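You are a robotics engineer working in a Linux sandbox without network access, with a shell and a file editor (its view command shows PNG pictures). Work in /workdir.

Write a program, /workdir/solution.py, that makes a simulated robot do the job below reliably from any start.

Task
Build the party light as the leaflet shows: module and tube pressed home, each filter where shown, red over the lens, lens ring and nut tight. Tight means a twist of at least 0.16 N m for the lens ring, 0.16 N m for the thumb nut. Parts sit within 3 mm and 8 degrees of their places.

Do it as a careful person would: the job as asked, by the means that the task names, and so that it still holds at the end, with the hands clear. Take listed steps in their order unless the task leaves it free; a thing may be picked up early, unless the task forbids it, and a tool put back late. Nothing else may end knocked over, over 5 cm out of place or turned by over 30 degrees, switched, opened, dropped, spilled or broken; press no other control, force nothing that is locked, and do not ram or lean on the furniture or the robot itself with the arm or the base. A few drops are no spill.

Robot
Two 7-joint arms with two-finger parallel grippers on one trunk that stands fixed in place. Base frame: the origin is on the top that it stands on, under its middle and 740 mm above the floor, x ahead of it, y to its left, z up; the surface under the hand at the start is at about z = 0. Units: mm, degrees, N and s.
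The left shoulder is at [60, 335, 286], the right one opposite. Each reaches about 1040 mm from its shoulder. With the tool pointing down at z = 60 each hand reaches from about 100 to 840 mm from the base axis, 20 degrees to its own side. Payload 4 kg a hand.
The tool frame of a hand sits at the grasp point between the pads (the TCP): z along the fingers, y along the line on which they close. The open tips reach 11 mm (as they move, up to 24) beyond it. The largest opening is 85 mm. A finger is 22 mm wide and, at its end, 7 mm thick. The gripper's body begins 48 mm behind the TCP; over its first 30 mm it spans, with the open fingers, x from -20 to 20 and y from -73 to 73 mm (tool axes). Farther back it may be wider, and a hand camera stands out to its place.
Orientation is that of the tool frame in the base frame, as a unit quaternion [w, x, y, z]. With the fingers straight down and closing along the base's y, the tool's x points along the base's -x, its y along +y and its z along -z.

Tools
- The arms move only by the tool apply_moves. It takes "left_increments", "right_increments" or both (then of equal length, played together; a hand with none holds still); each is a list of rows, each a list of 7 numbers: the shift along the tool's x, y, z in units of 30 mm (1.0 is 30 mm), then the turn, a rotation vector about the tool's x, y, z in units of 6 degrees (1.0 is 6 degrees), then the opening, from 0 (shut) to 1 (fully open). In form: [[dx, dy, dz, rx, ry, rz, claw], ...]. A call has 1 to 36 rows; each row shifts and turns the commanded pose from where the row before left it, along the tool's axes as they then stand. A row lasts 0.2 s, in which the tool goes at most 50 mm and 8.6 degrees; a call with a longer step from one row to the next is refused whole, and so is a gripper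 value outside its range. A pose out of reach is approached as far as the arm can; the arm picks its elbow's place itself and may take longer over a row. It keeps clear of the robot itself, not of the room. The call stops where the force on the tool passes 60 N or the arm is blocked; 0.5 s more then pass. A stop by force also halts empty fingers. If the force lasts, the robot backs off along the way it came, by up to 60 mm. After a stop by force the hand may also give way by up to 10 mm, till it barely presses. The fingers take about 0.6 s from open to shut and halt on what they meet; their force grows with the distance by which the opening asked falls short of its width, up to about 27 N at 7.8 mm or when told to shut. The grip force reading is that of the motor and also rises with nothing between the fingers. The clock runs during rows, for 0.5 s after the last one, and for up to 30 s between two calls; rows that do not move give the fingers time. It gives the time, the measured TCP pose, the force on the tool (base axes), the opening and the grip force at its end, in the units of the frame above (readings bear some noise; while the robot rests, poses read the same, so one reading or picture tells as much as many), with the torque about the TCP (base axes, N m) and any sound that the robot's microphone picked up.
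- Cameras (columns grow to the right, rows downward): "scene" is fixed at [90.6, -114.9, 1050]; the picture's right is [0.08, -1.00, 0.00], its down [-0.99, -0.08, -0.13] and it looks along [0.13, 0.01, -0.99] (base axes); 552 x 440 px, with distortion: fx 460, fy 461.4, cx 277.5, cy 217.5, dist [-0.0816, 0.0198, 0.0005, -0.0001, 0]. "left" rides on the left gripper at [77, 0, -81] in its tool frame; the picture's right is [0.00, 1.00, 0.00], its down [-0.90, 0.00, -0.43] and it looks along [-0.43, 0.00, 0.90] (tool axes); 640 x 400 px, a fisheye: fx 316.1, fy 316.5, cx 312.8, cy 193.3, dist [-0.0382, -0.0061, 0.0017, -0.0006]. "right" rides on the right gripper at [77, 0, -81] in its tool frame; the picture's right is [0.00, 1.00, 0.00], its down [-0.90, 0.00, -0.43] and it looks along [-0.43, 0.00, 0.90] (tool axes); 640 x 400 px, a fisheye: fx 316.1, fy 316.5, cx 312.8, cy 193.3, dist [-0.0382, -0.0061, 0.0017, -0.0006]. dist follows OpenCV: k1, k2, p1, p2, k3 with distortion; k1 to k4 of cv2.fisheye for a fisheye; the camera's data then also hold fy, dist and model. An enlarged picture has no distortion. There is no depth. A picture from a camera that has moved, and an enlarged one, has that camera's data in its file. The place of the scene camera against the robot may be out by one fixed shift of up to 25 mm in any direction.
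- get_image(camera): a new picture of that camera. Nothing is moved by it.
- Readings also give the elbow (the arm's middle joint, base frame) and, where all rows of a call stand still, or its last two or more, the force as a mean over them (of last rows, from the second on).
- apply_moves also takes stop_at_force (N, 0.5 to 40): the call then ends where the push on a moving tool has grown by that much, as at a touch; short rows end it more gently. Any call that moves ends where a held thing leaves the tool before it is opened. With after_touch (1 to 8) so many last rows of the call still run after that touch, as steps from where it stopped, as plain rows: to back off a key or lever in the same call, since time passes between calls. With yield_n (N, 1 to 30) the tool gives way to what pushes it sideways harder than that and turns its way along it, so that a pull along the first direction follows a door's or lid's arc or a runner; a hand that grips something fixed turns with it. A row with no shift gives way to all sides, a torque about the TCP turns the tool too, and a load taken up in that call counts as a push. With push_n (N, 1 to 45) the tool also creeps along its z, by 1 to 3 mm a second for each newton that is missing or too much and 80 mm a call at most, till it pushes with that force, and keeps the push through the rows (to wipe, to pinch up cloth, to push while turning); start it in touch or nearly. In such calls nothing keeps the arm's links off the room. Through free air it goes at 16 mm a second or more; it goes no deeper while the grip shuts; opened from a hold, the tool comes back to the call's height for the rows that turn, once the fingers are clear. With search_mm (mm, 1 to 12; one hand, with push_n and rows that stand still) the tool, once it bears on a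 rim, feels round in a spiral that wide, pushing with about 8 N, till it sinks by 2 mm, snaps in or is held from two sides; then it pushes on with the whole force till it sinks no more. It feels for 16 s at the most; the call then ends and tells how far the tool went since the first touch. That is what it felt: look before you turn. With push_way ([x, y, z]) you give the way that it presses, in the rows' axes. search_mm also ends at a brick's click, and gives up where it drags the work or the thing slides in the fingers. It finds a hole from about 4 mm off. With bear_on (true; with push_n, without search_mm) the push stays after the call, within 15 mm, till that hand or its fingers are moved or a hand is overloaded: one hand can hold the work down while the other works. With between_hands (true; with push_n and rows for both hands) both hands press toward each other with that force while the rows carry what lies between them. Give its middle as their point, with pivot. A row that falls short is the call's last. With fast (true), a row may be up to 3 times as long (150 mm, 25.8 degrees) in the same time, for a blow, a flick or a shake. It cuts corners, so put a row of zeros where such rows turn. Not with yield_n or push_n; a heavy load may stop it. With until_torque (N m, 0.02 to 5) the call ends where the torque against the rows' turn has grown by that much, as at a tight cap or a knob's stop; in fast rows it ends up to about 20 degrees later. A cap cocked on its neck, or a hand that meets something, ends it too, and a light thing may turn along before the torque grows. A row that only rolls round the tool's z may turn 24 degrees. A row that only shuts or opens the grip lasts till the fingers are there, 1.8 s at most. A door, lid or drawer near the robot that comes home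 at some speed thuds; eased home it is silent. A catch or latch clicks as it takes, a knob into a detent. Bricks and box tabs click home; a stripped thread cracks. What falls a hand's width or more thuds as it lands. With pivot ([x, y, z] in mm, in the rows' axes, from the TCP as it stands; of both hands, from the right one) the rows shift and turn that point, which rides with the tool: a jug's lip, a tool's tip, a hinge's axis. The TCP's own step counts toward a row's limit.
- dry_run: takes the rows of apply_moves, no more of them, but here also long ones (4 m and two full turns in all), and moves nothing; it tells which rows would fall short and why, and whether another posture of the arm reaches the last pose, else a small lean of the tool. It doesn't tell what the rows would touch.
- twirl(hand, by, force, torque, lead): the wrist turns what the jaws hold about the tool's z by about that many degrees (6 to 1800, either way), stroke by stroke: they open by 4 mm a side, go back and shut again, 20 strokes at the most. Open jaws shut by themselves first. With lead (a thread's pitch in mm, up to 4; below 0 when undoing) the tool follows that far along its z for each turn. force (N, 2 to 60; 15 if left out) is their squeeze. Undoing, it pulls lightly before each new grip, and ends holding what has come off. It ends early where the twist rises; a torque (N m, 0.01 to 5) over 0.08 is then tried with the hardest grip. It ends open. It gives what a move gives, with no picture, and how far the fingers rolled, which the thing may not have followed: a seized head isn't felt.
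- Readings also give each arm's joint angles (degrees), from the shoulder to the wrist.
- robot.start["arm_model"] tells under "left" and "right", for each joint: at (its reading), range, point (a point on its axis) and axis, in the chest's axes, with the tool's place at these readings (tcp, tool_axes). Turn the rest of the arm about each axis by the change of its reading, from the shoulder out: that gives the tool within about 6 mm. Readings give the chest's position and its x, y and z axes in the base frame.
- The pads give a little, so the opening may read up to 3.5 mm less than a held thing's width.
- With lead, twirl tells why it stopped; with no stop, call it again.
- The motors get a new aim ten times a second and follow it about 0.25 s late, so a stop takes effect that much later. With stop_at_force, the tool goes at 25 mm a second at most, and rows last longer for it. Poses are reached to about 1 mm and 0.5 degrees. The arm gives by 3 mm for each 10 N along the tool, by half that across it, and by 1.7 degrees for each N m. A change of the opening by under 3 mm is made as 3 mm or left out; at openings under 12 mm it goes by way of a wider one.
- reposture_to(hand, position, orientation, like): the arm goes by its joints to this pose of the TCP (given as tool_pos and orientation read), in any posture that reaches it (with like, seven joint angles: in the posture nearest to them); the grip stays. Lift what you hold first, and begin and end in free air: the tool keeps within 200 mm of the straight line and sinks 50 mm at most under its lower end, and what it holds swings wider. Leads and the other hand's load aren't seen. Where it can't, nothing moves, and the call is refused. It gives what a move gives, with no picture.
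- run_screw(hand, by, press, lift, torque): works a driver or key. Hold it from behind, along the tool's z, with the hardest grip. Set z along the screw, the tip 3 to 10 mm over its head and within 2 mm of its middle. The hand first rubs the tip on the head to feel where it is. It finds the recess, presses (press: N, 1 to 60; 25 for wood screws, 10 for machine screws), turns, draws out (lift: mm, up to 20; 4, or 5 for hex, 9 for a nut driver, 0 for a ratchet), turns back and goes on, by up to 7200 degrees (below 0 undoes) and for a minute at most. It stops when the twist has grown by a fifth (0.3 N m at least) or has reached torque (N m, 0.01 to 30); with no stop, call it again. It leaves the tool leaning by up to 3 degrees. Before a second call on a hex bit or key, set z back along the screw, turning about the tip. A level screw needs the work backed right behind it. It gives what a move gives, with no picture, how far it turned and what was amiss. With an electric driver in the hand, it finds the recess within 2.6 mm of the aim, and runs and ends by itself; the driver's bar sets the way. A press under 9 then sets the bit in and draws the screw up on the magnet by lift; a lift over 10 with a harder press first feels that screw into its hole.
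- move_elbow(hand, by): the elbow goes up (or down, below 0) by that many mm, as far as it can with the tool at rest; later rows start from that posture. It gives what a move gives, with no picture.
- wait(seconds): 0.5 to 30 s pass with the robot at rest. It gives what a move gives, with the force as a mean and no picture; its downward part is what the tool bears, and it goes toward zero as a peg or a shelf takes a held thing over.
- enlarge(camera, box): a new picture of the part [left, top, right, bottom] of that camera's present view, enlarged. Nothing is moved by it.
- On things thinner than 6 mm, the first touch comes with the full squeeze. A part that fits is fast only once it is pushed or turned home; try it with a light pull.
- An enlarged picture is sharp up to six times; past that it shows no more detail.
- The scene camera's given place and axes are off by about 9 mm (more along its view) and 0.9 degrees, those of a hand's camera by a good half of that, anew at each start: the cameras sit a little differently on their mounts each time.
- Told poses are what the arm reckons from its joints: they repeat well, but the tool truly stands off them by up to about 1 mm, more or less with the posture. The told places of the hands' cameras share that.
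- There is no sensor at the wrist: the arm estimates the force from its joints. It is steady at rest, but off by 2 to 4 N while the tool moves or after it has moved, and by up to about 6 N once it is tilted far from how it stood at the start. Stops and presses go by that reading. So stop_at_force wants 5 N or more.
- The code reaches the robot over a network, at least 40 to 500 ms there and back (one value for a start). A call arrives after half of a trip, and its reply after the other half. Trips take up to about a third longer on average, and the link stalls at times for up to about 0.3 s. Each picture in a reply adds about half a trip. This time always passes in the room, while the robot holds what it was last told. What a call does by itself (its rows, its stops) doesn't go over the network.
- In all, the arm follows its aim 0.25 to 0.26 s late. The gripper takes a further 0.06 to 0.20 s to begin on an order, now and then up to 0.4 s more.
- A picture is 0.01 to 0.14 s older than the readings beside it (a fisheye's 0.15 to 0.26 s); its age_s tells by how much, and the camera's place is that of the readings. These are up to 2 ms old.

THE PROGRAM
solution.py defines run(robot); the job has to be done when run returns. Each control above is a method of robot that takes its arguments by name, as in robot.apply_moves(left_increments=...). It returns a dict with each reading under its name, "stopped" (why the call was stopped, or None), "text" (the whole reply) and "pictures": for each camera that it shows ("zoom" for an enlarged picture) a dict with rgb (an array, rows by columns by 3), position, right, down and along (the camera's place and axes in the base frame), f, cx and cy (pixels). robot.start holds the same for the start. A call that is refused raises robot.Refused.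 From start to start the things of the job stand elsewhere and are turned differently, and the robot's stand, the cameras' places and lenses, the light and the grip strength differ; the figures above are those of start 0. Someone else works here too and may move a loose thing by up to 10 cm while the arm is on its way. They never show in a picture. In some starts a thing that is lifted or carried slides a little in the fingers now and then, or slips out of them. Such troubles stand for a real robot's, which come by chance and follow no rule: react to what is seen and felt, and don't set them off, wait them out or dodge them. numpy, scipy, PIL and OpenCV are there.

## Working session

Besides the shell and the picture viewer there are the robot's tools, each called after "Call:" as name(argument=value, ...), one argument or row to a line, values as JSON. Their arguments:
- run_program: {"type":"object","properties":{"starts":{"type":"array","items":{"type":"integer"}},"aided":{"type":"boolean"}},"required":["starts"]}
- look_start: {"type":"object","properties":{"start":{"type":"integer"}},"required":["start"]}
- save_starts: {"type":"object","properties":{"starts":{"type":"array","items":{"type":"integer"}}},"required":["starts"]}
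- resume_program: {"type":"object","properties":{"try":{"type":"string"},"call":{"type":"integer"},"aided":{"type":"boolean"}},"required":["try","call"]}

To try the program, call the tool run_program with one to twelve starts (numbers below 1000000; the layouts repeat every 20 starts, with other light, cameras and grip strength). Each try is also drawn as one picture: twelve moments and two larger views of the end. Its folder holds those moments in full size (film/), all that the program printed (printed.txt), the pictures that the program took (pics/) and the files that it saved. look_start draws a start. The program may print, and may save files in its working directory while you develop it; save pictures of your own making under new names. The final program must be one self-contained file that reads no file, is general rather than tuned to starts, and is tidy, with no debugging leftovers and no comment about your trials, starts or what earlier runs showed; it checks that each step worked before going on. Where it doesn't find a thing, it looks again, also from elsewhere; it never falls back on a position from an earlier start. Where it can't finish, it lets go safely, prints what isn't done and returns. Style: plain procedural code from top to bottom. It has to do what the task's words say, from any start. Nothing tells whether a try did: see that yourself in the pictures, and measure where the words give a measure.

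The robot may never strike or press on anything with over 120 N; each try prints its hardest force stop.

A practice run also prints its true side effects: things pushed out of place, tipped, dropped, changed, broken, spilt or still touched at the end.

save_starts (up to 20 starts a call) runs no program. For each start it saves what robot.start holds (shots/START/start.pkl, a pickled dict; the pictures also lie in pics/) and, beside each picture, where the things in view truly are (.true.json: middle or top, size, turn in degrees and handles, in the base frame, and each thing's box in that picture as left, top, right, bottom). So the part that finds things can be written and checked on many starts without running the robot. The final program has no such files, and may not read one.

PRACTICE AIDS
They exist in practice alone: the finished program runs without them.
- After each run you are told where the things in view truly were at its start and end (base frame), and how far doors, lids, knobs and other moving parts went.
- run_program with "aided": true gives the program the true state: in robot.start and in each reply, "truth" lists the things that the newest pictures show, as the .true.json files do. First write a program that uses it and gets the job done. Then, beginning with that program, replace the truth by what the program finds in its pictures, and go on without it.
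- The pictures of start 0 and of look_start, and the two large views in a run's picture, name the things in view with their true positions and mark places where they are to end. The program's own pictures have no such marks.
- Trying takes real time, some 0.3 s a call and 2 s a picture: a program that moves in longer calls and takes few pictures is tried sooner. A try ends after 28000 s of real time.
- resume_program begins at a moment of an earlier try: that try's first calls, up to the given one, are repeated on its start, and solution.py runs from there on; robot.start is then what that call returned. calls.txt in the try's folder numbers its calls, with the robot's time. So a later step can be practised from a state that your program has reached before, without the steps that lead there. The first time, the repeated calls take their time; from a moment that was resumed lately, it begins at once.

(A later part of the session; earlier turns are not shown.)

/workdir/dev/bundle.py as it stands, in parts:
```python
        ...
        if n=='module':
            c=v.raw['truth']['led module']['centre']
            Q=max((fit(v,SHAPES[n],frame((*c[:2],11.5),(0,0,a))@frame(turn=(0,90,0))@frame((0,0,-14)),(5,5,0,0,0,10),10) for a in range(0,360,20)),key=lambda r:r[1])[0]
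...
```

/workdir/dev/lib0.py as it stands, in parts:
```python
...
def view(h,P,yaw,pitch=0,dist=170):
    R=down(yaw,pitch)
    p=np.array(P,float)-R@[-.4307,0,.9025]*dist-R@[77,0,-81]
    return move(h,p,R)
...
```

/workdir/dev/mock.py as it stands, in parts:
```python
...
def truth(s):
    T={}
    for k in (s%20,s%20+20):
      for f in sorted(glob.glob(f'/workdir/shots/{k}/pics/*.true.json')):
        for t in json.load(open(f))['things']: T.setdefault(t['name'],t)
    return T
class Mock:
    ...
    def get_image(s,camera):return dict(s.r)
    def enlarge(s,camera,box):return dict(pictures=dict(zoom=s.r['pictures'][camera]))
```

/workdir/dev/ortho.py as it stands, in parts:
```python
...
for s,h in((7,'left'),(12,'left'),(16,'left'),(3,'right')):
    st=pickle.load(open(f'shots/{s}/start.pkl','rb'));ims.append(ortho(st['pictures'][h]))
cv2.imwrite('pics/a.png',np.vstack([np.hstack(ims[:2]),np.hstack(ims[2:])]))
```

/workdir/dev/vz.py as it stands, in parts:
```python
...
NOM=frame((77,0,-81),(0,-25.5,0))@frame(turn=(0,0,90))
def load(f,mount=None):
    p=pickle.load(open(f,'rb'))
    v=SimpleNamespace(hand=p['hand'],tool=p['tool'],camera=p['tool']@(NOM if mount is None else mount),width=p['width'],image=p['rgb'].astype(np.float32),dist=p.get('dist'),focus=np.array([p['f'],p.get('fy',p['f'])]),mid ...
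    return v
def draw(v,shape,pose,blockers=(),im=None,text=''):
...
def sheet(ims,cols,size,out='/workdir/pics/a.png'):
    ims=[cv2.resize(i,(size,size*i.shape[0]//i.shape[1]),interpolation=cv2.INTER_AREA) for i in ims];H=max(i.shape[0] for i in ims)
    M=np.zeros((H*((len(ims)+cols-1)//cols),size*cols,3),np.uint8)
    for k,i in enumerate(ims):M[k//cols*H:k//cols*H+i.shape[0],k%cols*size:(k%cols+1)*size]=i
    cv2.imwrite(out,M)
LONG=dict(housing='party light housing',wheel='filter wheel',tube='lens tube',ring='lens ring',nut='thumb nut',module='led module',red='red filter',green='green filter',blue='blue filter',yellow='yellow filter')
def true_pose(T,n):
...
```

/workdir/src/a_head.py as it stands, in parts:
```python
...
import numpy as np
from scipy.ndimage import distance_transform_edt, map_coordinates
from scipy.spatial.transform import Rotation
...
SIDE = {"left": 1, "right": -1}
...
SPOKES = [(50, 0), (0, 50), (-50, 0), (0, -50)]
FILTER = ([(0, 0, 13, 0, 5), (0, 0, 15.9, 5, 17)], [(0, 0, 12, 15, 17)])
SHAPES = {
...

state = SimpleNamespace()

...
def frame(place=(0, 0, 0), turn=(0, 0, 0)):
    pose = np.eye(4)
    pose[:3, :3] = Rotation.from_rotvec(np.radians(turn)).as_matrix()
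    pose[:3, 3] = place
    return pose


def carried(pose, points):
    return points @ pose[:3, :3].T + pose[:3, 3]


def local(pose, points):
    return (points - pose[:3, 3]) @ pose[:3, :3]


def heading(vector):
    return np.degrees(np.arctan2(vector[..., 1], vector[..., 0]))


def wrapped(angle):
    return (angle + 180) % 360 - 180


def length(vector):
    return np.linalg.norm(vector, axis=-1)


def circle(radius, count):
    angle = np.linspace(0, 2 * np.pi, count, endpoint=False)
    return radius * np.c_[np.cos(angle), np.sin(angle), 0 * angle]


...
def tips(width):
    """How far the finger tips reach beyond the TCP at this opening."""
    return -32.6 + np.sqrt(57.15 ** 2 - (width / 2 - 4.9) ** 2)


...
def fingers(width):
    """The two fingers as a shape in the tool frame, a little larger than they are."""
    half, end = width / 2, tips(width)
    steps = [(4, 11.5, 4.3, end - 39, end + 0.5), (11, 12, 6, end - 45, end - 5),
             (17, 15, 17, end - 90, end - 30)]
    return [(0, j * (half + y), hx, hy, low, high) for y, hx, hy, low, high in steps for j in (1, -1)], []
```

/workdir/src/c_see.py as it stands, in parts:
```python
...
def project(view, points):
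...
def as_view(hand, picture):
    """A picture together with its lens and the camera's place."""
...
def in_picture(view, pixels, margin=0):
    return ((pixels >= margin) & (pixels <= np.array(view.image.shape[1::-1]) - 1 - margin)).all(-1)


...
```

View /workdir/pics/a.png

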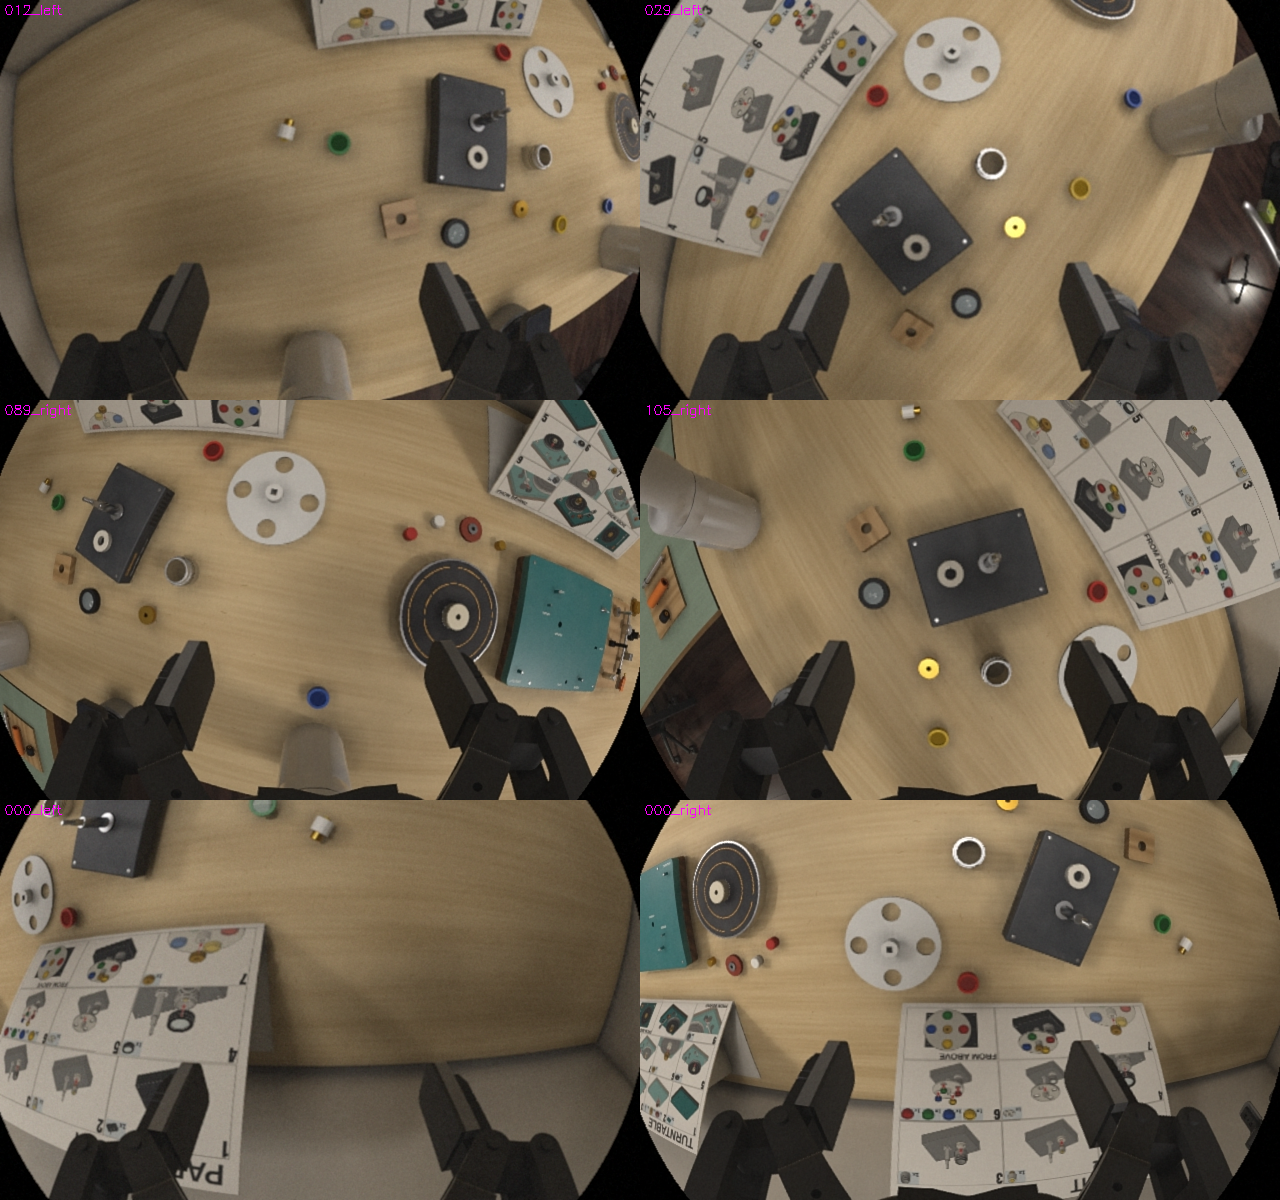

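```bash
cd /workdir && cat > dev/t3.py <<'E'
exec(open('/workdir/dev/vz.py').read())
M=pickle.load(open('dev/mounts.pkl','rb'))
def pads(w):
    return [(0,j*(w/2+.16+(a+b)/2),11,(b-a)/2,tips(w)+.4-37.4,tips(w)+.4) for j in(1,-1) for a,b in((0,1.5),(1.5,6.6))],[]
ims=[]
for f in sorted(glob.glob('runs/024_start[26]/v*fingers.pkl')):
    v=load(f)
    if v.width<20:continue
    T=M[f.split('/')[1],v.hand]
    P,q=fit(v,pads(v.width),v.tool,(4,4,4,.5,.5,.5),8)
    m=np.linalg.inv(P)@v.camera
    d=np.linalg.inv(T)@m
    # error of a point 300 mm ahead
    e=carried(m,np.array([[0,0,300.],[0,60,130]]))-carried(T,np.array([[0,0,300.],[0,60,130]]))
    print(f[9:],v.hand,round(v.width),round(q,2),d[:3,3],Rotation.from_matrix(d[:3,:3]).as_rotvec(degrees=True),e[0],e[1])
    ims.append(draw(v,pads(v.width),P))
sheet(ims[:6],3,520)
E
python3 dev/t3.py
```

```text
start2/v002_fingers.pkl left 85 0.92 [-0.22  0.15  0.2 ] [ 0.05  0.09 -0.05] [0.02 0.26 0.24] [-0.14  0.04  0.22]
start2/v003_fingers.pkl left 41 0.87 [-0.12 -0.49 -0.24] [ 0.01  0.07 -0.03] [0.61 0.22 0.02] [0.57 0.05 0.02]
start2/v005_fingers.pkl left 85 0.92 [-0.19  0.09  0.02] [ 0.04  0.08 -0.03] [0.1  0.25 0.08] [-0.03  0.04  0.06]
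start2/v007_fingers.pkl left 85 0.86 [-0.17  0.08  0.02] [ 0.04  0.08 -0.02] [0.11 0.27 0.07] [-0.02  0.04  0.06]
start2/v020_fingers.pkl right 85 0.8 [ 0.06  0.2  -0.08] [ 0.11 -0.03  0.  ] [ 0.39 -0.1   0.1 ] [ 0.03 -0.01  0.06]
start2/v021_fingers.pkl right 40 0.85 [-0.    0.09  0.46] [0.17 0.01 0.04] [0.5  0.06 0.75] [-0.02 -0.01  0.69]
start2/v023_fingers.pkl right 85 0.79 [0.09 0.21 0.05] [ 0.11 -0.04  0.02] [ 0.32 -0.1   0.21] [-0.03 -0.01  0.17]
start2/v025_fingers.pkl right 85 0.85 [0.1  0.2  0.04] [ 0.11 -0.04  0.03] [ 0.3  -0.09  0.19] [-0.03 -0.01  0.16]
start6/v002_fingers.pkl left 85 0.59 [ 0.33  1.06 -1.95] [ 0.08 -0.03  0.28] [ 0.29  0.17 -2.03] [ 0.03 -0.02 -2.06]
start6/v003_fingers.pkl left 40 0.58 [ 0.06  1.79 -2.7 ] [0.12 0.02 0.21] [ 0.12  0.16 -2.94] [-0.26 -0.1  -2.98]
start6/v005_fingers.pkl left 85 0.58 [ 0.31  1.05 -1.89] [ 0.08 -0.04  0.24] [ 0.26  0.1  -1.97] [ 0.   -0.03 -2.  ]
start6/v007_fingers.pkl left 85 0.53 [ 0.38  1.11 -1.98] [ 0.11 -0.05  0.31] [ 0.38  0.13 -2.02] [ 0.04 -0.04 -2.06]
start6/v021_fingers.pkl right 85 0.86 [ 0.    0.19 -0.1 ] [ 0.11 -0.01 -0.02] [ 0.38 -0.07  0.07] [ 0.05 -0.01  0.03]
start6/v022_fingers.pkl right 40 0.87 [-0.07  0.05  0.34] [ 0.17  0.03 -0.01] [0.63 0.09 0.68] [0.09 0.02 0.62]
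start6/v024_fingers.pkl right 85 0.85 [-0.    0.21  0.07] [ 0.1  -0.01 -0.03] [ 0.26 -0.08  0.2 ] [-0.06 -0.01  0.17]
start6/v026_fingers.pkl right 85 0.87 [-0.    0.24  0.03] [ 0.13 -0.   -0.02] [ 0.36 -0.01  0.21] [-0.03  0.01  0.16]
```

View /workdir/pics/a.png

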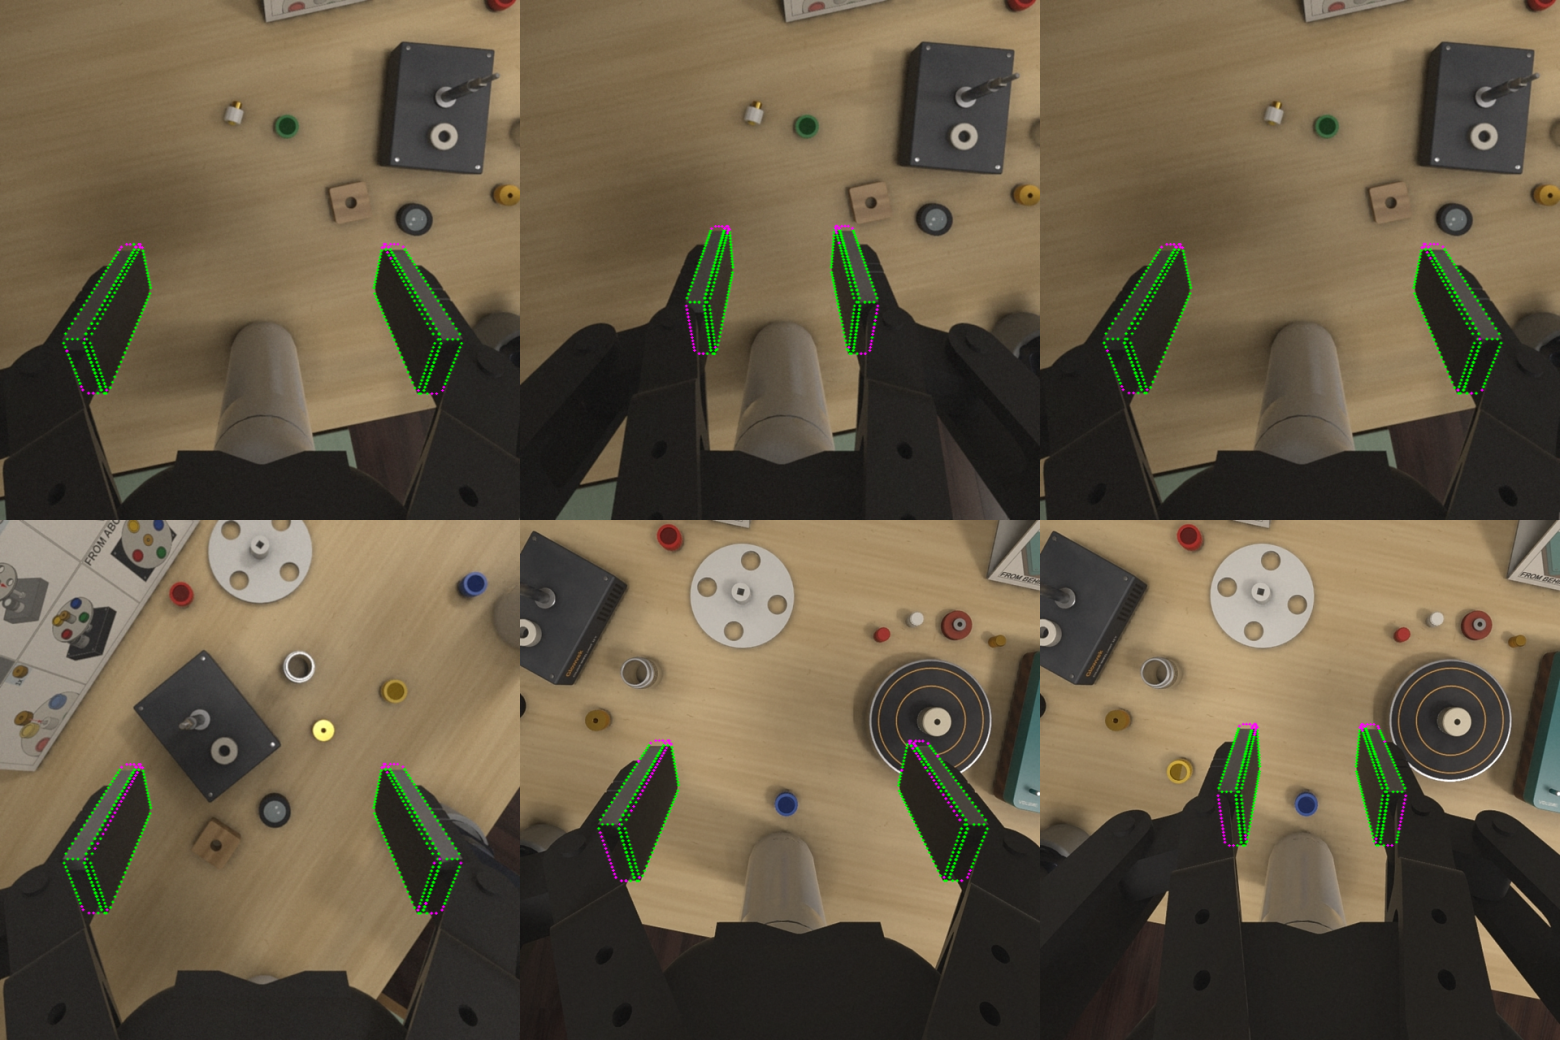

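```bash
cd /workdir && python3 - <<'E'
exec(open('dev/mock.py').read())
import cv2
names=set()
def foot(t):
    a=np.radians(t['yaw']);s=t['size'];c=np.array(t['centre'][:2])
    if abs(s[0]-s[1])<1.5 and 'block' not in t['name'] and 'module' not in t['name']:
        q=np.linspace(0,6.283,60);return c+s[0]/2*np.c_[np.cos(q),np.sin(q)]
    if 'module' in t['name']:
        q=np.linspace(0,6.283,60);return c+15*np.c_[np.cos(q),np.sin(q)]
    u=np.linspace(-1,1,60);o=np.ones(60);P=np.r_[np.c_[u,o],np.c_[u,-o],np.c_[o,u],np.c_[-o,u]]*np.array(s[:2])/2
    return c+P@np.array([[np.cos(a),np.sin(a)],[-np.sin(a),np.cos(a)]])
J=['party light housing','filter wheel','lens tube','lens ring','thumb nut','led module','red filter','green filter','blue filter','yellow filter']
for s in range(20):
    T=truth(s);names|=set((k,tuple(v['size'])) for k,v in T.items())
    F={k:foot(v) for k,v in T.items()}
    g=sorted((round(np.linalg.norm(F[a][:,None]-F[b],axis=2).min()),a,b) for a in J if a in F for b in F if b!=a and not(b in J and J.index(b)<J.index(a)))
    near=[(k,T[k]['centre'][:2]) for k in J if k in T and (min(np.hypot(T[k]['centre'][0]-60,abs(T[k]['centre'][1])-330),999)<230 or np.hypot(*T[k]['centre'][:2])<170)]
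    print(s,[k for k in J if k not in T],g[:2],'L',T['leaflet']['centre'][:2],T['leaflet']['yaw'],'H',T['party light housing']['centre'][:2],T['party light housing']['yaw']);print('     ',near)
print(sorted(names))
E
```

```text
0 [] [(24, 'party light housing', 'lamp holder block'), (27, 'party light housing', 'leaflet')] L [611.0, -153.0] -90.0 H [391.0, 34.0] 23.0
      [('led module', [142.0, 150.0]), ('red filter', [177.0, -236.0]), ('blue filter', [243.0, -230.0])]
1 [] [(26, 'party light housing', 'lens tube'), (32, 'party light housing', 'led module')] L [600.0, 22.0] -88.0 H [264.0, 35.0] -5.0
      [('red filter', [184.0, -321.0]), ('blue filter', [173.0, -136.0])]
2 [] [(22, 'filter wheel', 'leaflet'), (23, 'red filter', 'leaflet')] L [609.0, 20.0] -90.0 H [343.0, 38.0] -17.0
      [('blue filter', [150.0, -318.0]), ('yellow filter', [159.0, -139.0])]
3 [] [(30, 'thumb nut', 'lamp holder block'), (32, 'party light housing', 'green filter')] L [609.0, 179.0] -89.0 H [386.0, 161.0] -13.0
      [('thumb nut', [216.0, 201.0]), ('red filter', [154.0, -241.0])]
4 [] [(27, 'lens tube', 'led module'), (35, 'filter wheel', 'leaflet')] L [604.0, 63.0] -88.0 H [238.0, 9.0] -153.0
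      [('led module', [271.0, 245.0]), ('green filter', [268.0, 336.0]), ('blue filter', [92.0, -184.0]), ('yellow filter', [209.0, -225.0])]
5 [] [(35, 'lens tube', 'leaflet'), (43, 'party light housing', 'lens ring')] L [616.0, 19.0] -90.0 H [324.0, 48.0] -171.0
      [('thumb nut', [145.0, 225.0]), ('red filter', [125.0, -244.0]), ('green filter', [244.0, 264.0])]
6 [] [(35, 'thumb nut', 'yellow filter'), (39, 'led module', 'lamp holder block')] L [603.0, 66.0] -94.0 H [197.0, 32.0] -7.0
      [('red filter', [143.0, -260.0]), ('green filter', [63.0, 146.0])]
7 [] [(35, 'party light housing', 'filter wheel'), (36, 'green filter', 'leaflet')] L [565.0, 48.0] -90.0 H [268.0, -124.0] 173.0
      [('filter wheel', [269.0, -292.0]), ('red filter', [109.0, -179.0]), ('yellow filter', [25.0, -161.0])]
8 [] [(28, 'filter wheel', 'pitch knob'), (28, 'lens ring', 'green filter')] L [553.0, -59.0] -95.0 H [285.0, -77.0] 14.0
      [('lens tube', [120.0, -159.0]), ('led module', [121.0, 36.0]), ('red filter', [149.0, -302.0]), ('blue filter', [131.0, -29.0]), ('yellow filter', [218.0, -227.0])]
9 [] [(26, 'party light housing', 'lamp holder block'), (26, 'thumb nut', 'led module')] L [553.0, -73.0] -90.0 H [230.0, -15.0] -94.0
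      [('lens ring', [54.0, 138.0]), ('thumb nut', [250.0, 207.0]), ('red filter', [150.0, -274.0]), ('blue filter', [184.0, -206.0]), ('yellow filter', [161.0, -403.0])]
10 [] [(40, 'filter wheel', 'pitch knob'), (43, 'lens ring', 'leaflet')] L [565.0, -104.0] -90.0 H [234.0, -196.0] 74.0
      [('party light housing', [234.0, -196.0]), ('led module', [108.0, 80.0]), ('red filter', [188.0, -428.0]), ('blue filter', [87.0, -188.0]), ('yellow filter', [4.0, -449.0])]
11 [] [(26, 'party light housing', 'red filter'), (27, 'lens ring', 'leaflet')] L [618.0, 132.0] -90.0 H [295.0, 120.0] -90.0
      [('thumb nut', [111.0, 415.0]), ('green filter', [129.0, 155.0]), ('yellow filter', [84.0, -88.0])]
12 [] [(30, 'party light housing', 'green filter'), (30, 'red filter', 'blue filter')] L [514.0, 56.0] -89.0 H [197.0, 79.0] -90.0
      [('filter wheel', [218.0, -214.0]), ('thumb nut', [244.0, 257.0]), ('red filter', [43.0, -108.0]), ('green filter', [91.0, 43.0]), ('blue filter', [76.0, -56.0]), ('yellow filter', [144.0, -57.0])]
13 [] [(28, 'red filter', 'leaflet'), (33, 'party light housing', 'filter wheel')] L [570.0, -58.0] -91.0 H [277.0, -82.0] 91.0
      [('lens ring', [90.0, 202.0]), ('blue filter', [153.0, -31.0]), ('yellow filter', [133.0, -279.0])]
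14 [] [(29, 'filter wheel', 'leaflet'), (32, 'red filter', 'lamp holder block')] L [592.0, -73.0] -90.0 H [283.0, -100.0] -164.0
      [('lens tube', [95.0, -115.0]), ('lens ring', [217.0, 162.0]), ('thumb nut', [241.0, 289.0]), ('led module', [115.0, -25.0])]
15 [] [(25, 'party light housing', 'led module'), (30, 'party light housing', 'thumb nut')] L [551.0, 29.0] -87.0 H [245.0, -80.0] -90.0
      [('lens tube', [175.0, 150.0]), ('led module', [145.0, -132.0]), ('red filter', [113.0, -194.0]), ('yellow filter', [205.0, -304.0])]
16 [] [(21, 'red filter', 'lamp holder block'), (36, 'lens tube', 'thumb nut')] L [558.0, -50.0] -45.0 H [376.0, -527.0] 0.0
      [('lens ring', [74.0, -128.0])]
17 [] [(32, 'lens ring', 'lamp holder block'), (36, 'party light housing', 'leaflet')] L [613.0, -6.0] -91.0 H [413.0, 28.0] 83.0
      [('red filter', [95.0, -106.0]), ('green filter', [139.0, 168.0])]
18 [] [(29, 'led module', 'lamp holder block'), (37, 'blue filter', 'yellow filter')] L [614.0, -1.0] -91.0 H [328.0, -21.0] -174.0
      [('led module', [232.0, 239.0]), ('blue filter', [256.0, -236.0]), ('yellow filter', [187.0, -244.0])]
19 [] [(26, 'green filter', 'lamp holder block'), (32, 'party light housing', 'green filter')] L [608.0, -50.0] -90.0 H [215.0, 38.0] -5.0
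      [('lens tube', [249.0, 358.0]), ('green filter', [178.0, 150.0]), ('yellow filter', [257.0, -242.0])]
[('blue filter', (32.0, 32.0, 17.0)), ('filter wheel', (144.0, 144.0, 24.0)), ('green filter', (32.0, 32.0, 17.0)), ('idler wheel', (39.0, 39.0, 15.0)), ('lamp holder block', (50.0, 50.0, 16.0)), ('leaflet', (420.0, 193.0, 265.0)), ('led module', (23.0, 23.0, 28.0)), ('lens ring', (44.0, 44.0, 16.0)), ('lens tube', (40.0, 40.0, 42.0)), ('motor pulley', (16.0, 16.0, 15.0)), ('party light housing', (160.0, 120.0, 132.0)), ('pitch knob', (19.0, 19.0, 18.0)), ('platter', (165.0, 165.0, 40.0)), ('red filter', (32.0, 32.0, 17.0)), ('thumb nut', (28.0, 28.0, 16.0)), ('volume knob', (19.0, 19.0, 18.0)), ('yellow filter', (32.0, 32.0, 17.0))]
```

```bash
cd /workdir && python3 - <<'E'
import re
s=open('src/a_head.py').read()
a=s.index('FILTER = (');b=s.index('state = SimpleNamespace')
s=s[:a]+'''FILTER = ([(0, 0, 13, 0, 6), (0, 0, 15.6, 6, 17)], [(0, 0, 11.7, 14.8, 17)])
SHAPES = {
    "housing": (
        [(38, 0, 79.2, 59.4, 0, 40), (0, 0, 16.45, 40, 50.7), (50, 0, 12.75, 40, 46.4),
         (50, 0, 6.95, 46.4, 97.4), (50, 0, 4, 4, 97.4, 111.7), (50, 0, 2.9, 111.7, 132)]
        + [(38 + x, y, 2.4, 40, 40) for x in (71, -71) for y in (51, -51)],
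        [(0, 0, 7.2, 41, 50.7)],
    ),
    "module": ([(0, 0, 7, 0, 9), (0, 0, 11.4, 9, 27)], []),
    "tube": ([(0, 0, 20, 0, 34.1), (0, 0, 17.7, 34.1, 42)], [(0, 0, 15.5, 0, 42)]),
    "ring": ([(0, 0, 21.75, 0, 16)], [(0, 0, 15, 14, 16)]),
    "wheel": (
        [(0, 0, 71.7, 0, 6), (0, 0, 12.25, 6, 24)],
        [(x, y, 13.6, 0, 6) for x, y in SPOKES] + [(0, 0, 4.4, 4.4, 0, 24)],
    ),
    "red": FILTER, "yellow": FILTER, "blue": FILTER, "green": FILTER,
    "nut": ([(0, 0, 14.05, 0, 16)], [(0, 0, 3.5, 0, 16)]),
}

'''+s[b:]
s=s.replace('from scipy.ndimage import distance_transform_edt, map_coordinates','from scipy.ndimage import distance_transform_edt')
open('src/a_head.py','w').write(s)
E
cat > src/d_find.py <<'E'


# ---------------------------------------------------------------- colours and the table

CELL = 4
GRID = np.stack(np.meshgrid(np.arange(-300, 1000, CELL), np.arange(-1100, 1100, CELL), 0.0, indexing="ij"), -1)[:, :, 0]

# Hue, its tolerance, least and most saturation; grey is (0, 0) in the plane of log R/G and log B/G.
HUES = {"table": (-64, 28, 0.15, 0.44), "gold": (-75, 24, 0.46, 9), "red": (-8, 28, 0.3, 9),
        "green": (-137, 32, 0.22, 9), "blue": (115, 40, 0.22, 9), "grey": (0, 999, -1, 0.17)}


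def tints(view):
    log = np.log(cv2.GaussianBlur(view.image, (0, 0), 0.7 if view.dist else 2.5) + 4)
    return np.dstack([log[..., 0] - log[..., 1], log[..., 2] - log[..., 1], log.mean(-1)])


def colours(view):
    """Masks of the picture for each colour, with the wooden table as the reference."""
    tint = tints(view)
    if view.hand not in state.wood:
        state.wood[view.hand] = np.median(tint[(tint[..., 0] - tint[..., 1] > 0.3) & (tint[..., 2] > 3.9)], axis=0)
    tint += (0.12, -0.25, 0) - state.wood[view.hand]
    hue, saturation, light = heading(tint), length(tint[..., :2]), tint[..., 2]
    masks = {name: (abs(wrapped(hue - middle)) < width) & (saturation > least) & (saturation < most)
             for name, (middle, width, least, most) in HUES.items()}
    masks["table"] &= light > -1
    masks["dark"] = (saturation < 0.25) & (light < -0.2)
    masks["pale"] = masks["grey"] & (light > -0.45)
    return masks


def shows(view, mask, points):
    """Whether each point falls on the mask."""
    pixels = np.round(project(view, points)).astype(int)
    inside = in_picture(view, pixels)
    return inside & mask[pixels[..., 1] * inside, pixels[..., 0] * inside]


def on_map(values, points):
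    cells = np.clip(np.round((points - GRID[0, 0])[..., :2] / CELL).astype(int), 0, np.array(values.shape) - 1)
    return values[cells[..., 0], cells[..., 1]]


def bare_table(view):
    mask = cv2.morphologyEx(colours(view)["table"].astype(np.uint8), cv2.MORPH_OPEN, np.ones((3, 3)))
    return shows(view, mask > 0, GRID)


def find_leaflets(views):
    """The poses of the easels: 420 mm of paper with bare table before it and at its sides."""
    bare = np.any([bare_table(view) for view in views], axis=0)
    paper = np.any([shows(view, colours(view)["pale"], GRID) for view in views], axis=0)
    evidence = np.where(bare, 1, -1 * paper).astype(np.float32)
    around = GRID[:121, :121] - GRID[60, 60]
    scores = []
    for yaw in range(-90, 91):
        depth, side, _ = np.moveaxis(local(frame(turn=(0, 0, yaw)), around), -1, 0)
        inner = (abs(depth - 30) < 30) & (abs(side) < 210)
        outer = (abs(depth - 5) < 25) & (abs(side) < 230) & ~inner
        kernel = (outer / outer.sum() - inner / inner.sum()).astype(np.float32)
        scores.append(cv2.filter2D(evidence, -1, kernel, borderType=cv2.BORDER_CONSTANT))
    yaws, scores, found = np.argmax(scores, axis=0) - 90, np.max(scores, axis=0), []
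    while scores.max() > 1.0 and len(found) < 4:
        best = np.unravel_index(np.argmax(scores), scores.shape)
        found.append(frame(GRID[best], (0, 0, yaws[best])));state.dbg.append(scores.max())
        scores[length(GRID - GRID[best]) < 400] = 0
    return found
E
cat > dev/t4.py <<'E'
exec(open('/workdir/dev/vz.py').read());exec(open('/workdir/dev/mock.py').read())
def mapim(views):
    bare = np.any([bare_table(view) for view in views], axis=0)
    paper = np.any([shows(view, colours(view)["pale"], GRID) for view in views], axis=0)
    return np.where(bare[...,None],(60,140,190),paper[...,None]*(255,255,255)).astype(np.uint8)[::-1,::-1].copy()
def mp(p):return (int((1096-p[1])/4),int((996-p[0])/4))
ims=[]
for s in map(int,sys.argv[1:]):
    st=pickle.load(open(f'shots/{s}/start.pkl','rb'));state.read=st;state.mount={h:NOM for h in SIDE};state.wood={};state.dbg=[]
    V=[as_view(h,st['pictures'][h]) for h in SIDE];t=time.time()
    F=find_leaflets(V);L=truth(s)['leaflet'];T=frame((*L['centre'][:2],0),(0,0,L['yaw']+90))@frame((-97,0,0))
    print(s,round(time.time()-t,1),[(round(float(q),2),local(T,P[:3,3])[:2].round().tolist(),round(heading(P[:3,0])-heading(T[:3,0]))) for P,q in zip(F,state.dbg)])
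    im=mapim(V)
    for P,q in zip(F,state.dbg):
        cv2.polylines(im,[np.array([mp(p) for p in carried(P,np.array([[0,210,0],[0,-210,0],[193,-210,0],[193,210,0.]]))])],1,(255,0,255),2);cv2.putText(im,'%.2f'%q,mp(P[:3,3]),0,.8,(0,0,255),2)
    for y in(630,-630,330,-330):cv2.circle(im,mp((60,y)),5,(0,255,0),-1)
    cv2.putText(im,str(s),(5,25),0,1,(0,255,255),2);ims.append(im)
sheet(ims,4,400)
E
python3 dev/t4.py $(seq 0 19)
```

```text
Traceback (most recent call last):
  File "/workdir/dev/t4.py", line 11, in <module>
    F=find_leaflets(V);L=truth(s)['leaflet'];T=frame((*L['centre'][:2],0),(0,0,L['yaw']+90))@frame((-97,0,0))
  File "/workdir/src/d_find.py", line 52, in find_leaflets
    bare = np.any([bare_table(view) for view in views], axis=0)
                   ~~~~~~~~~~^^^^^^
  File "/workdir/src/d_find.py", line 46, in bare_table
    mask = cv2.morphologyEx(colours(view)["table"].astype(np.uint8), cv2.MORPH_OPEN, np.ones((3, 3)))
                            ~~~~~~~^^^^^^
  File "/workdir/src/d_find.py", line 20, in colours
    tint = tints(view)
  File "/workdir/src/d_find.py", line 14, in tints
    log = np.log(cv2.GaussianBlur(view.image, (0, 0), 0.7 if view.dist else 2.5) + 4)
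                                                             ^^^^^^^^^
ValueError: The truth value of an array with more than one element is ambiguous. Use a.any() or a.all()
```

View /workdir/pics/a.png

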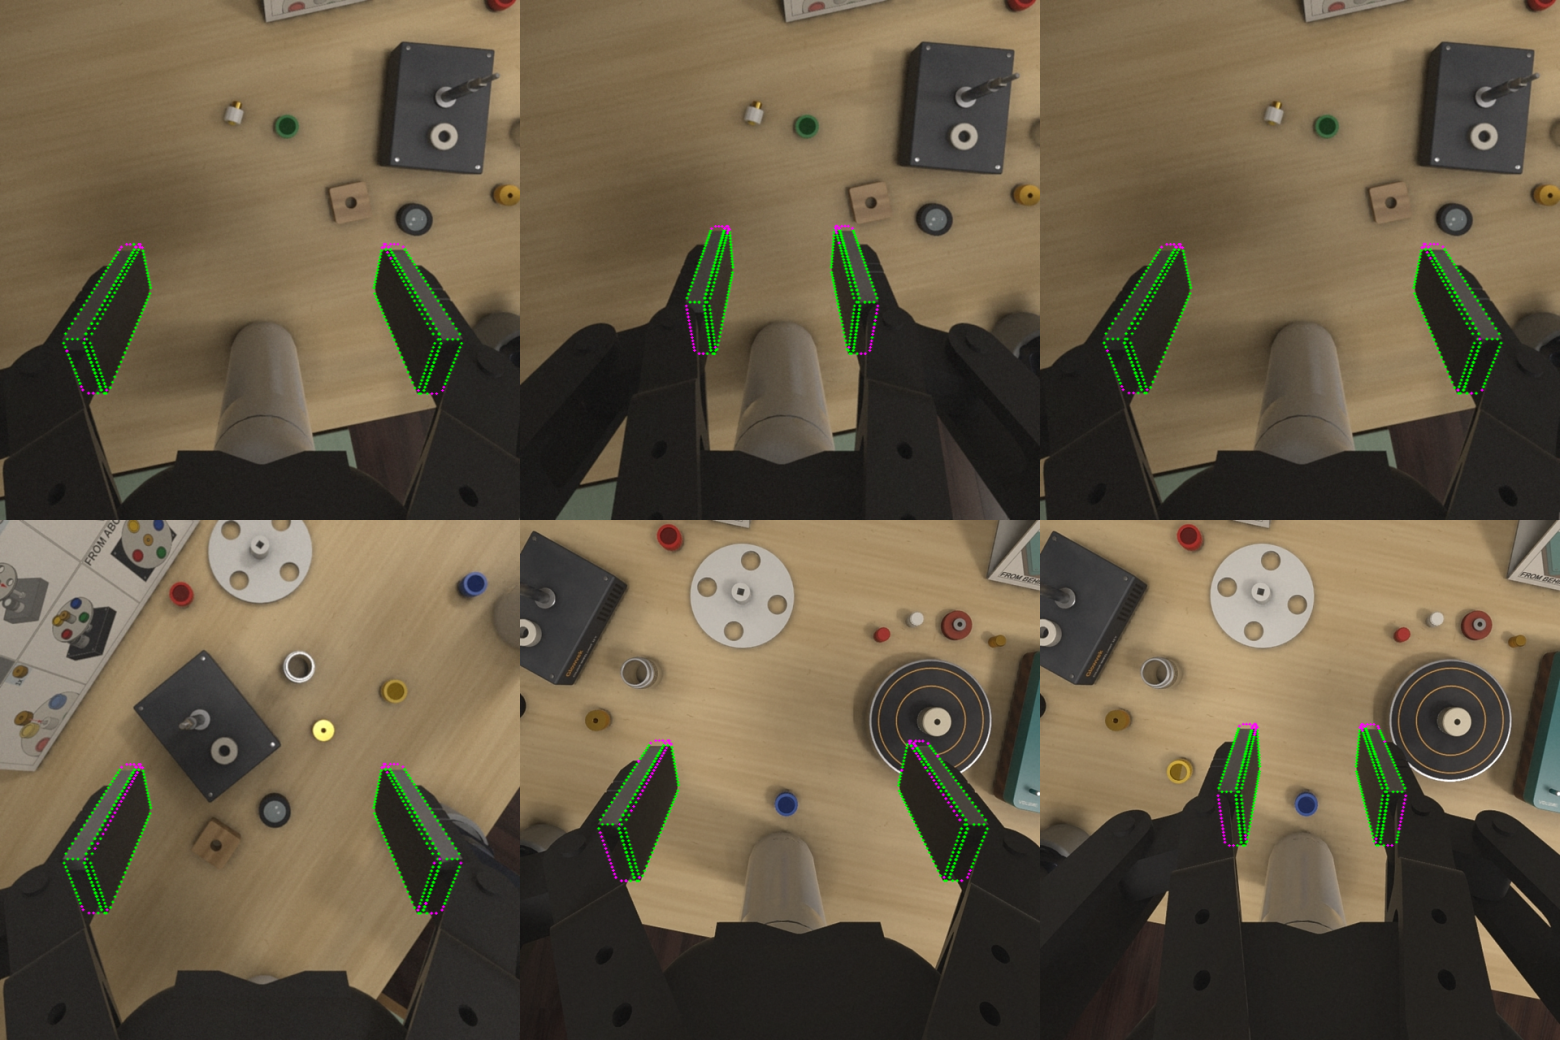

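```bash
cd /workdir && sed -i 's/0.7 if view.dist else 2.5/2.5 if view.dist is None else 0.7/' src/d_find.py && rm pics/a.png; python3 dev/t4.py $(seq 0 19)
```

```text
0 3.0 [(1.81, [-2.0, -3.0], 0), (1.55, [-62.0, 1001.0], 89), (1.55, [214.0, 373.0], -1), (1.03, [218.0, -483.0], -1)]
1 2.2 [(1.8, [9.0, -3.0], 0), (1.58, [-14.0, -763.0], -2), (1.5, [222.0, -439.0], -3), (1.1, [341.0, 682.0], -28)]
2 2.3 [(1.85, [4.0, 0.0], 0), (1.49, [-8.0, -760.0], -1), (1.37, [228.0, 708.0], 0), (1.05, [212.0, -424.0], 0)]
3 2.3 [(1.82, [4.0, -5.0], 0), (1.46, [215.0, -501.0], 0), (1.42, [-45.0, 848.0], 88), (1.29, [228.0, 447.0], -3)]
4 2.1 [(1.82, [1.0, 4.0], 0), (1.53, [212.0, -383.0], -2), (1.51, [-27.0, -799.0], -3), (1.34, [245.0, 576.0], -3)]
5 1.9 [(1.81, [1.0, -3.0], 0), (1.33, [221.0, 457.0], 0), (1.25, [-11.0, -759.0], 0), (1.02, [213.0, -415.0], 0)]
6 1.9 [(1.74, [-3.0, 11.0], 0), (1.67, [249.0, -432.0], 4), (1.35, [240.0, 613.0], -20), (1.13, [54.0, -811.0], 4)]
7 1.9 [(1.78, [0.0, -4.0], 0), (1.62, [224.0, -452.0], 0), (1.56, [-4.0, -800.0], 0), (1.18, [312.0, 628.0], -36)]
8 1.7 [(1.8, [3.0, 7.0], 0), (1.56, [261.0, -372.0], 6), (1.38, [84.0, -781.0], 6), (1.24, [176.0, 640.0], 5)]
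9 2.0 [(1.8, [4.0, -3.0], 0), (1.55, [4.0, -719.0], 0), (1.19, [228.0, 469.0], -3)]
10 1.9 [(1.89, [-8.0, 8.0], 0), (1.45, [-8.0, -796.0], 0), (1.45, [216.0, -400.0], 1), (1.24, [408.0, 896.0], -19)]
11 1.8 [(1.87, [3.0, -4.0], 0), (1.47, [-21.0, -764.0], 0), (1.34, [219.0, 468.0], 1), (1.02, [203.0, -432.0], -1)]
12 1.7 [(1.82, [3.0, -2.0], -1), (1.56, [43.0, 937.0], 88), (1.47, [218.0, -510.0], -2), (1.4, [370.0, 623.0], -52)]
13 2.0 [(1.83, [7.0, -4.0], 0), (1.59, [224.0, -528.0], 1), (1.49, [-37.0, 916.0], 90), (1.23, [211.0, 484.0], 0)]
14 1.8 [(1.85, [1.0, 5.0], 0), (1.42, [249.0, 413.0], 1), (1.41, [-31.0, 933.0], 90), (1.41, [241.0, -471.0], 1)]
15 1.7 [(1.81, [-2.0, 4.0], 0), (1.73, [211.0, -375.0], -3), (1.46, [-31.0, -859.0], -2), (1.38, [254.0, 532.0], -3)]
16 1.9 [(1.8, [6.0, -8.0], 0), (1.4, [255.0, 314.0], -67), (1.0, [-316.0, -693.0], -5)]
17 1.9 [(1.76, [-0.0, 0.0], 0), (1.32, [208.0, 476.0], 0), (1.03, [275.0, -639.0], 19)]
18 1.8 [(1.8, [3.0, 3.0], -1), (1.43, [-0.0, -745.0], 1), (1.22, [223.0, 455.0], -1), (1.15, [218.0, -409.0], 1)]
19 2.0 [(1.81, [-3.0, -2.0], 0), (1.43, [321.0, 810.0], -30), (1.41, [-7.0, -674.0], 0), (1.2, [217.0, 422.0], 0)]
```

View /workdir/pics/a.png

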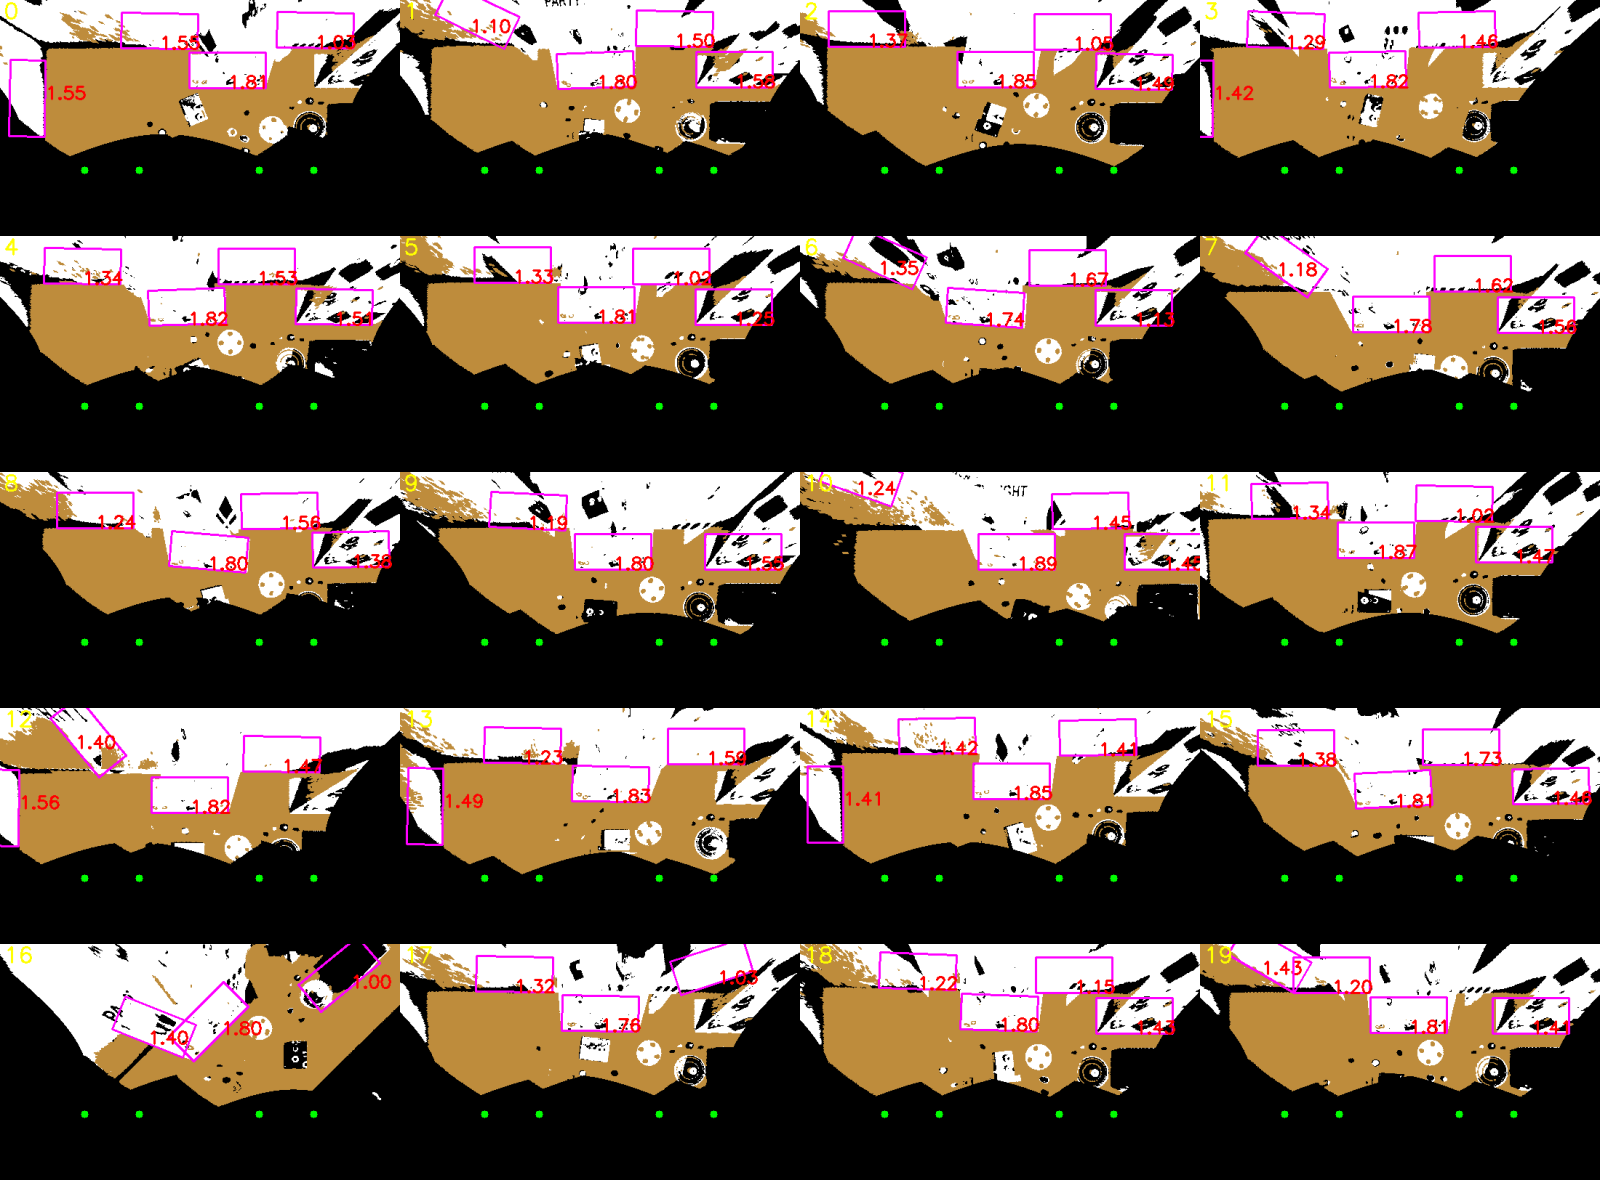

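```bash
cd /workdir && python3 - <<'E'
s=open('src/d_find.py').read()
a=s.index('def find_leaflets')
s=s[:a]+'''def find_leaflet(views):
    """The pose of the easel's front edge: 420 mm of paper with bare table before it and at its sides."""
    bare = np.any([bare_table(view) for view in views], axis=0)
    paper = np.any([shows(view, colours(view)["pale"], GRID) for view in views], axis=0)
    evidence = np.where(bare, 1, -1 * paper).astype(np.float32)
    best = (0, None)
    for yaw in range(-90, 91):
        depth, side, _ = np.moveaxis(local(frame(GRID[64, 64], (0, 0, yaw)), GRID[:129, :129]), -1, 0)
        areas = [(1, (abs(depth + 10) < 10) & (abs(side) < 230)), (-1, (abs(depth - 30) < 30) & (abs(side) < 210)),
                 (0.5, (abs(depth - 15) < 15) & (abs(abs(side) - 225) < 15))]
        kernel = sum(weight * area / area.sum() for weight, area in areas).astype(np.float32)
        score = cv2.filter2D(evidence, -1, kernel, borderType=cv2.BORDER_CONSTANT)
        if score.max() > best[0]:
            best = score.max(), frame(GRID.reshape(-1, 3)[score.argmax()], (0, 0, yaw))
        state.dbg.append(score)
    return best[1] if best[0] > 1.6 else None
'''
open('src/d_find.py','w').write(s)
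E
cat > dev/t4.py <<'E'
exec(open('/workdir/dev/vz.py').read());exec(open('/workdir/dev/mock.py').read())
for s in map(int,sys.argv[1:]):
    st=pickle.load(open(f'shots/{s}/start.pkl','rb'));state.read=st;state.mount={h:NOM for h in SIDE};state.wood={};state.dbg=[]
    V=[as_view(h,st['pictures'][h]) for h in SIDE];t=time.time()
    P=find_leaflet(V);L=truth(s)['leaflet'];T=frame((*L['centre'][:2],0),(0,0,L['yaw']+90))@frame((-97,0,0))
    S=np.max(state.dbg,0)
    print(s,local(T,P[:3,3])[:2].round().tolist(),round(heading(P[:3,0])-heading(T[:3,0])),S.max().round(2),S[length(GRID-P[:3,3])>60].max().round(2),max(local(T,np.array(truth(s)[n]['centre']))[0] for n in LONG.values()).round())
E
python3 dev/t4.py $(seq 0 39)
```

```text
0 [2.0, -3.0] 0 2.3 1.8 -123.0
1 [9.0, -3.0] 0 2.22 1.85 -77.0
2 [4.0, 0.0] 0 2.3 1.82 -38.0
3 [4.0, -5.0] -1 2.32 1.77 -57.0
4 [1.0, 4.0] -2 2.28 1.85 -57.0
5 [5.0, -3.0] 0 2.28 1.84 2.0
6 [-6.0, -1.0] 1 2.13 1.83 -84.0
7 [0.0, -4.0] 1 2.1 1.86 -51.0
8 [3.0, 7.0] 0 2.14 1.87 -51.0
9 [8.0, -3.0] 0 2.31 1.86 -60.0
10 [-8.0, 8.0] 0 2.41 1.8 -64.0
11 [3.0, -4.0] 0 2.33 1.78 -48.0
12 [7.0, -6.0] -1 2.26 1.88 -77.0
13 [7.0, -4.0] 0 2.27 1.82 -44.0
14 [5.0, 5.0] 0 2.32 1.86 -65.0
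15 [-2.0, 4.0] 0 2.3 1.8 -67.0
16 [6.0, -3.0] -1 2.13 2.04 -114.0
17 [0.0, -4.0] 1 2.2 1.8 -102.0
18 [3.0, 3.0] -1 2.22 1.87 -56.0
19 [-3.0, -2.0] 0 2.21 1.86 -108.0
20 [-2.0, -3.0] 0 2.24 1.79 -123.0
21 [5.0, 5.0] 0 2.29 1.81 -77.0
22 [0.0, 4.0] 0 2.37 1.82 -38.0
23 [4.0, -1.0] -1 2.35 1.81 -57.0
24 [1.0, 0.0] 1 2.27 1.82 -57.0
25 [1.0, -7.0] 0 2.35 1.79 2.0
26 [-2.0, -9.0] 1 2.14 1.87 -84.0
27 [4.0, 0.0] 0 2.32 1.87 -51.0
28 [4.0, -9.0] 1 2.18 1.85 -51.0
29 [0.0, -3.0] 0 2.38 1.79 -60.0
30 [4.0, 4.0] 0 2.34 1.84 -64.0
31 [-1.0, 0.0] 0 2.38 1.93 -48.0
32 [3.0, -2.0] -1 2.18 1.93 -77.0
33 [3.0, -8.0] 1 2.26 1.81 -44.0
34 [1.0, -7.0] 0 2.39 1.81 -65.0
35 [2.0, -0.0] 0 2.3 1.84 -67.0
36 [-2.0, 23.0] 0 2.09 1.95 -114.0
37 [0.0, -8.0] 1 2.35 1.78 -102.0
38 [3.0, -1.0] -1 2.32 1.81 -56.0
39 [5.0, -2.0] 0 2.37 1.84 -108.0
```

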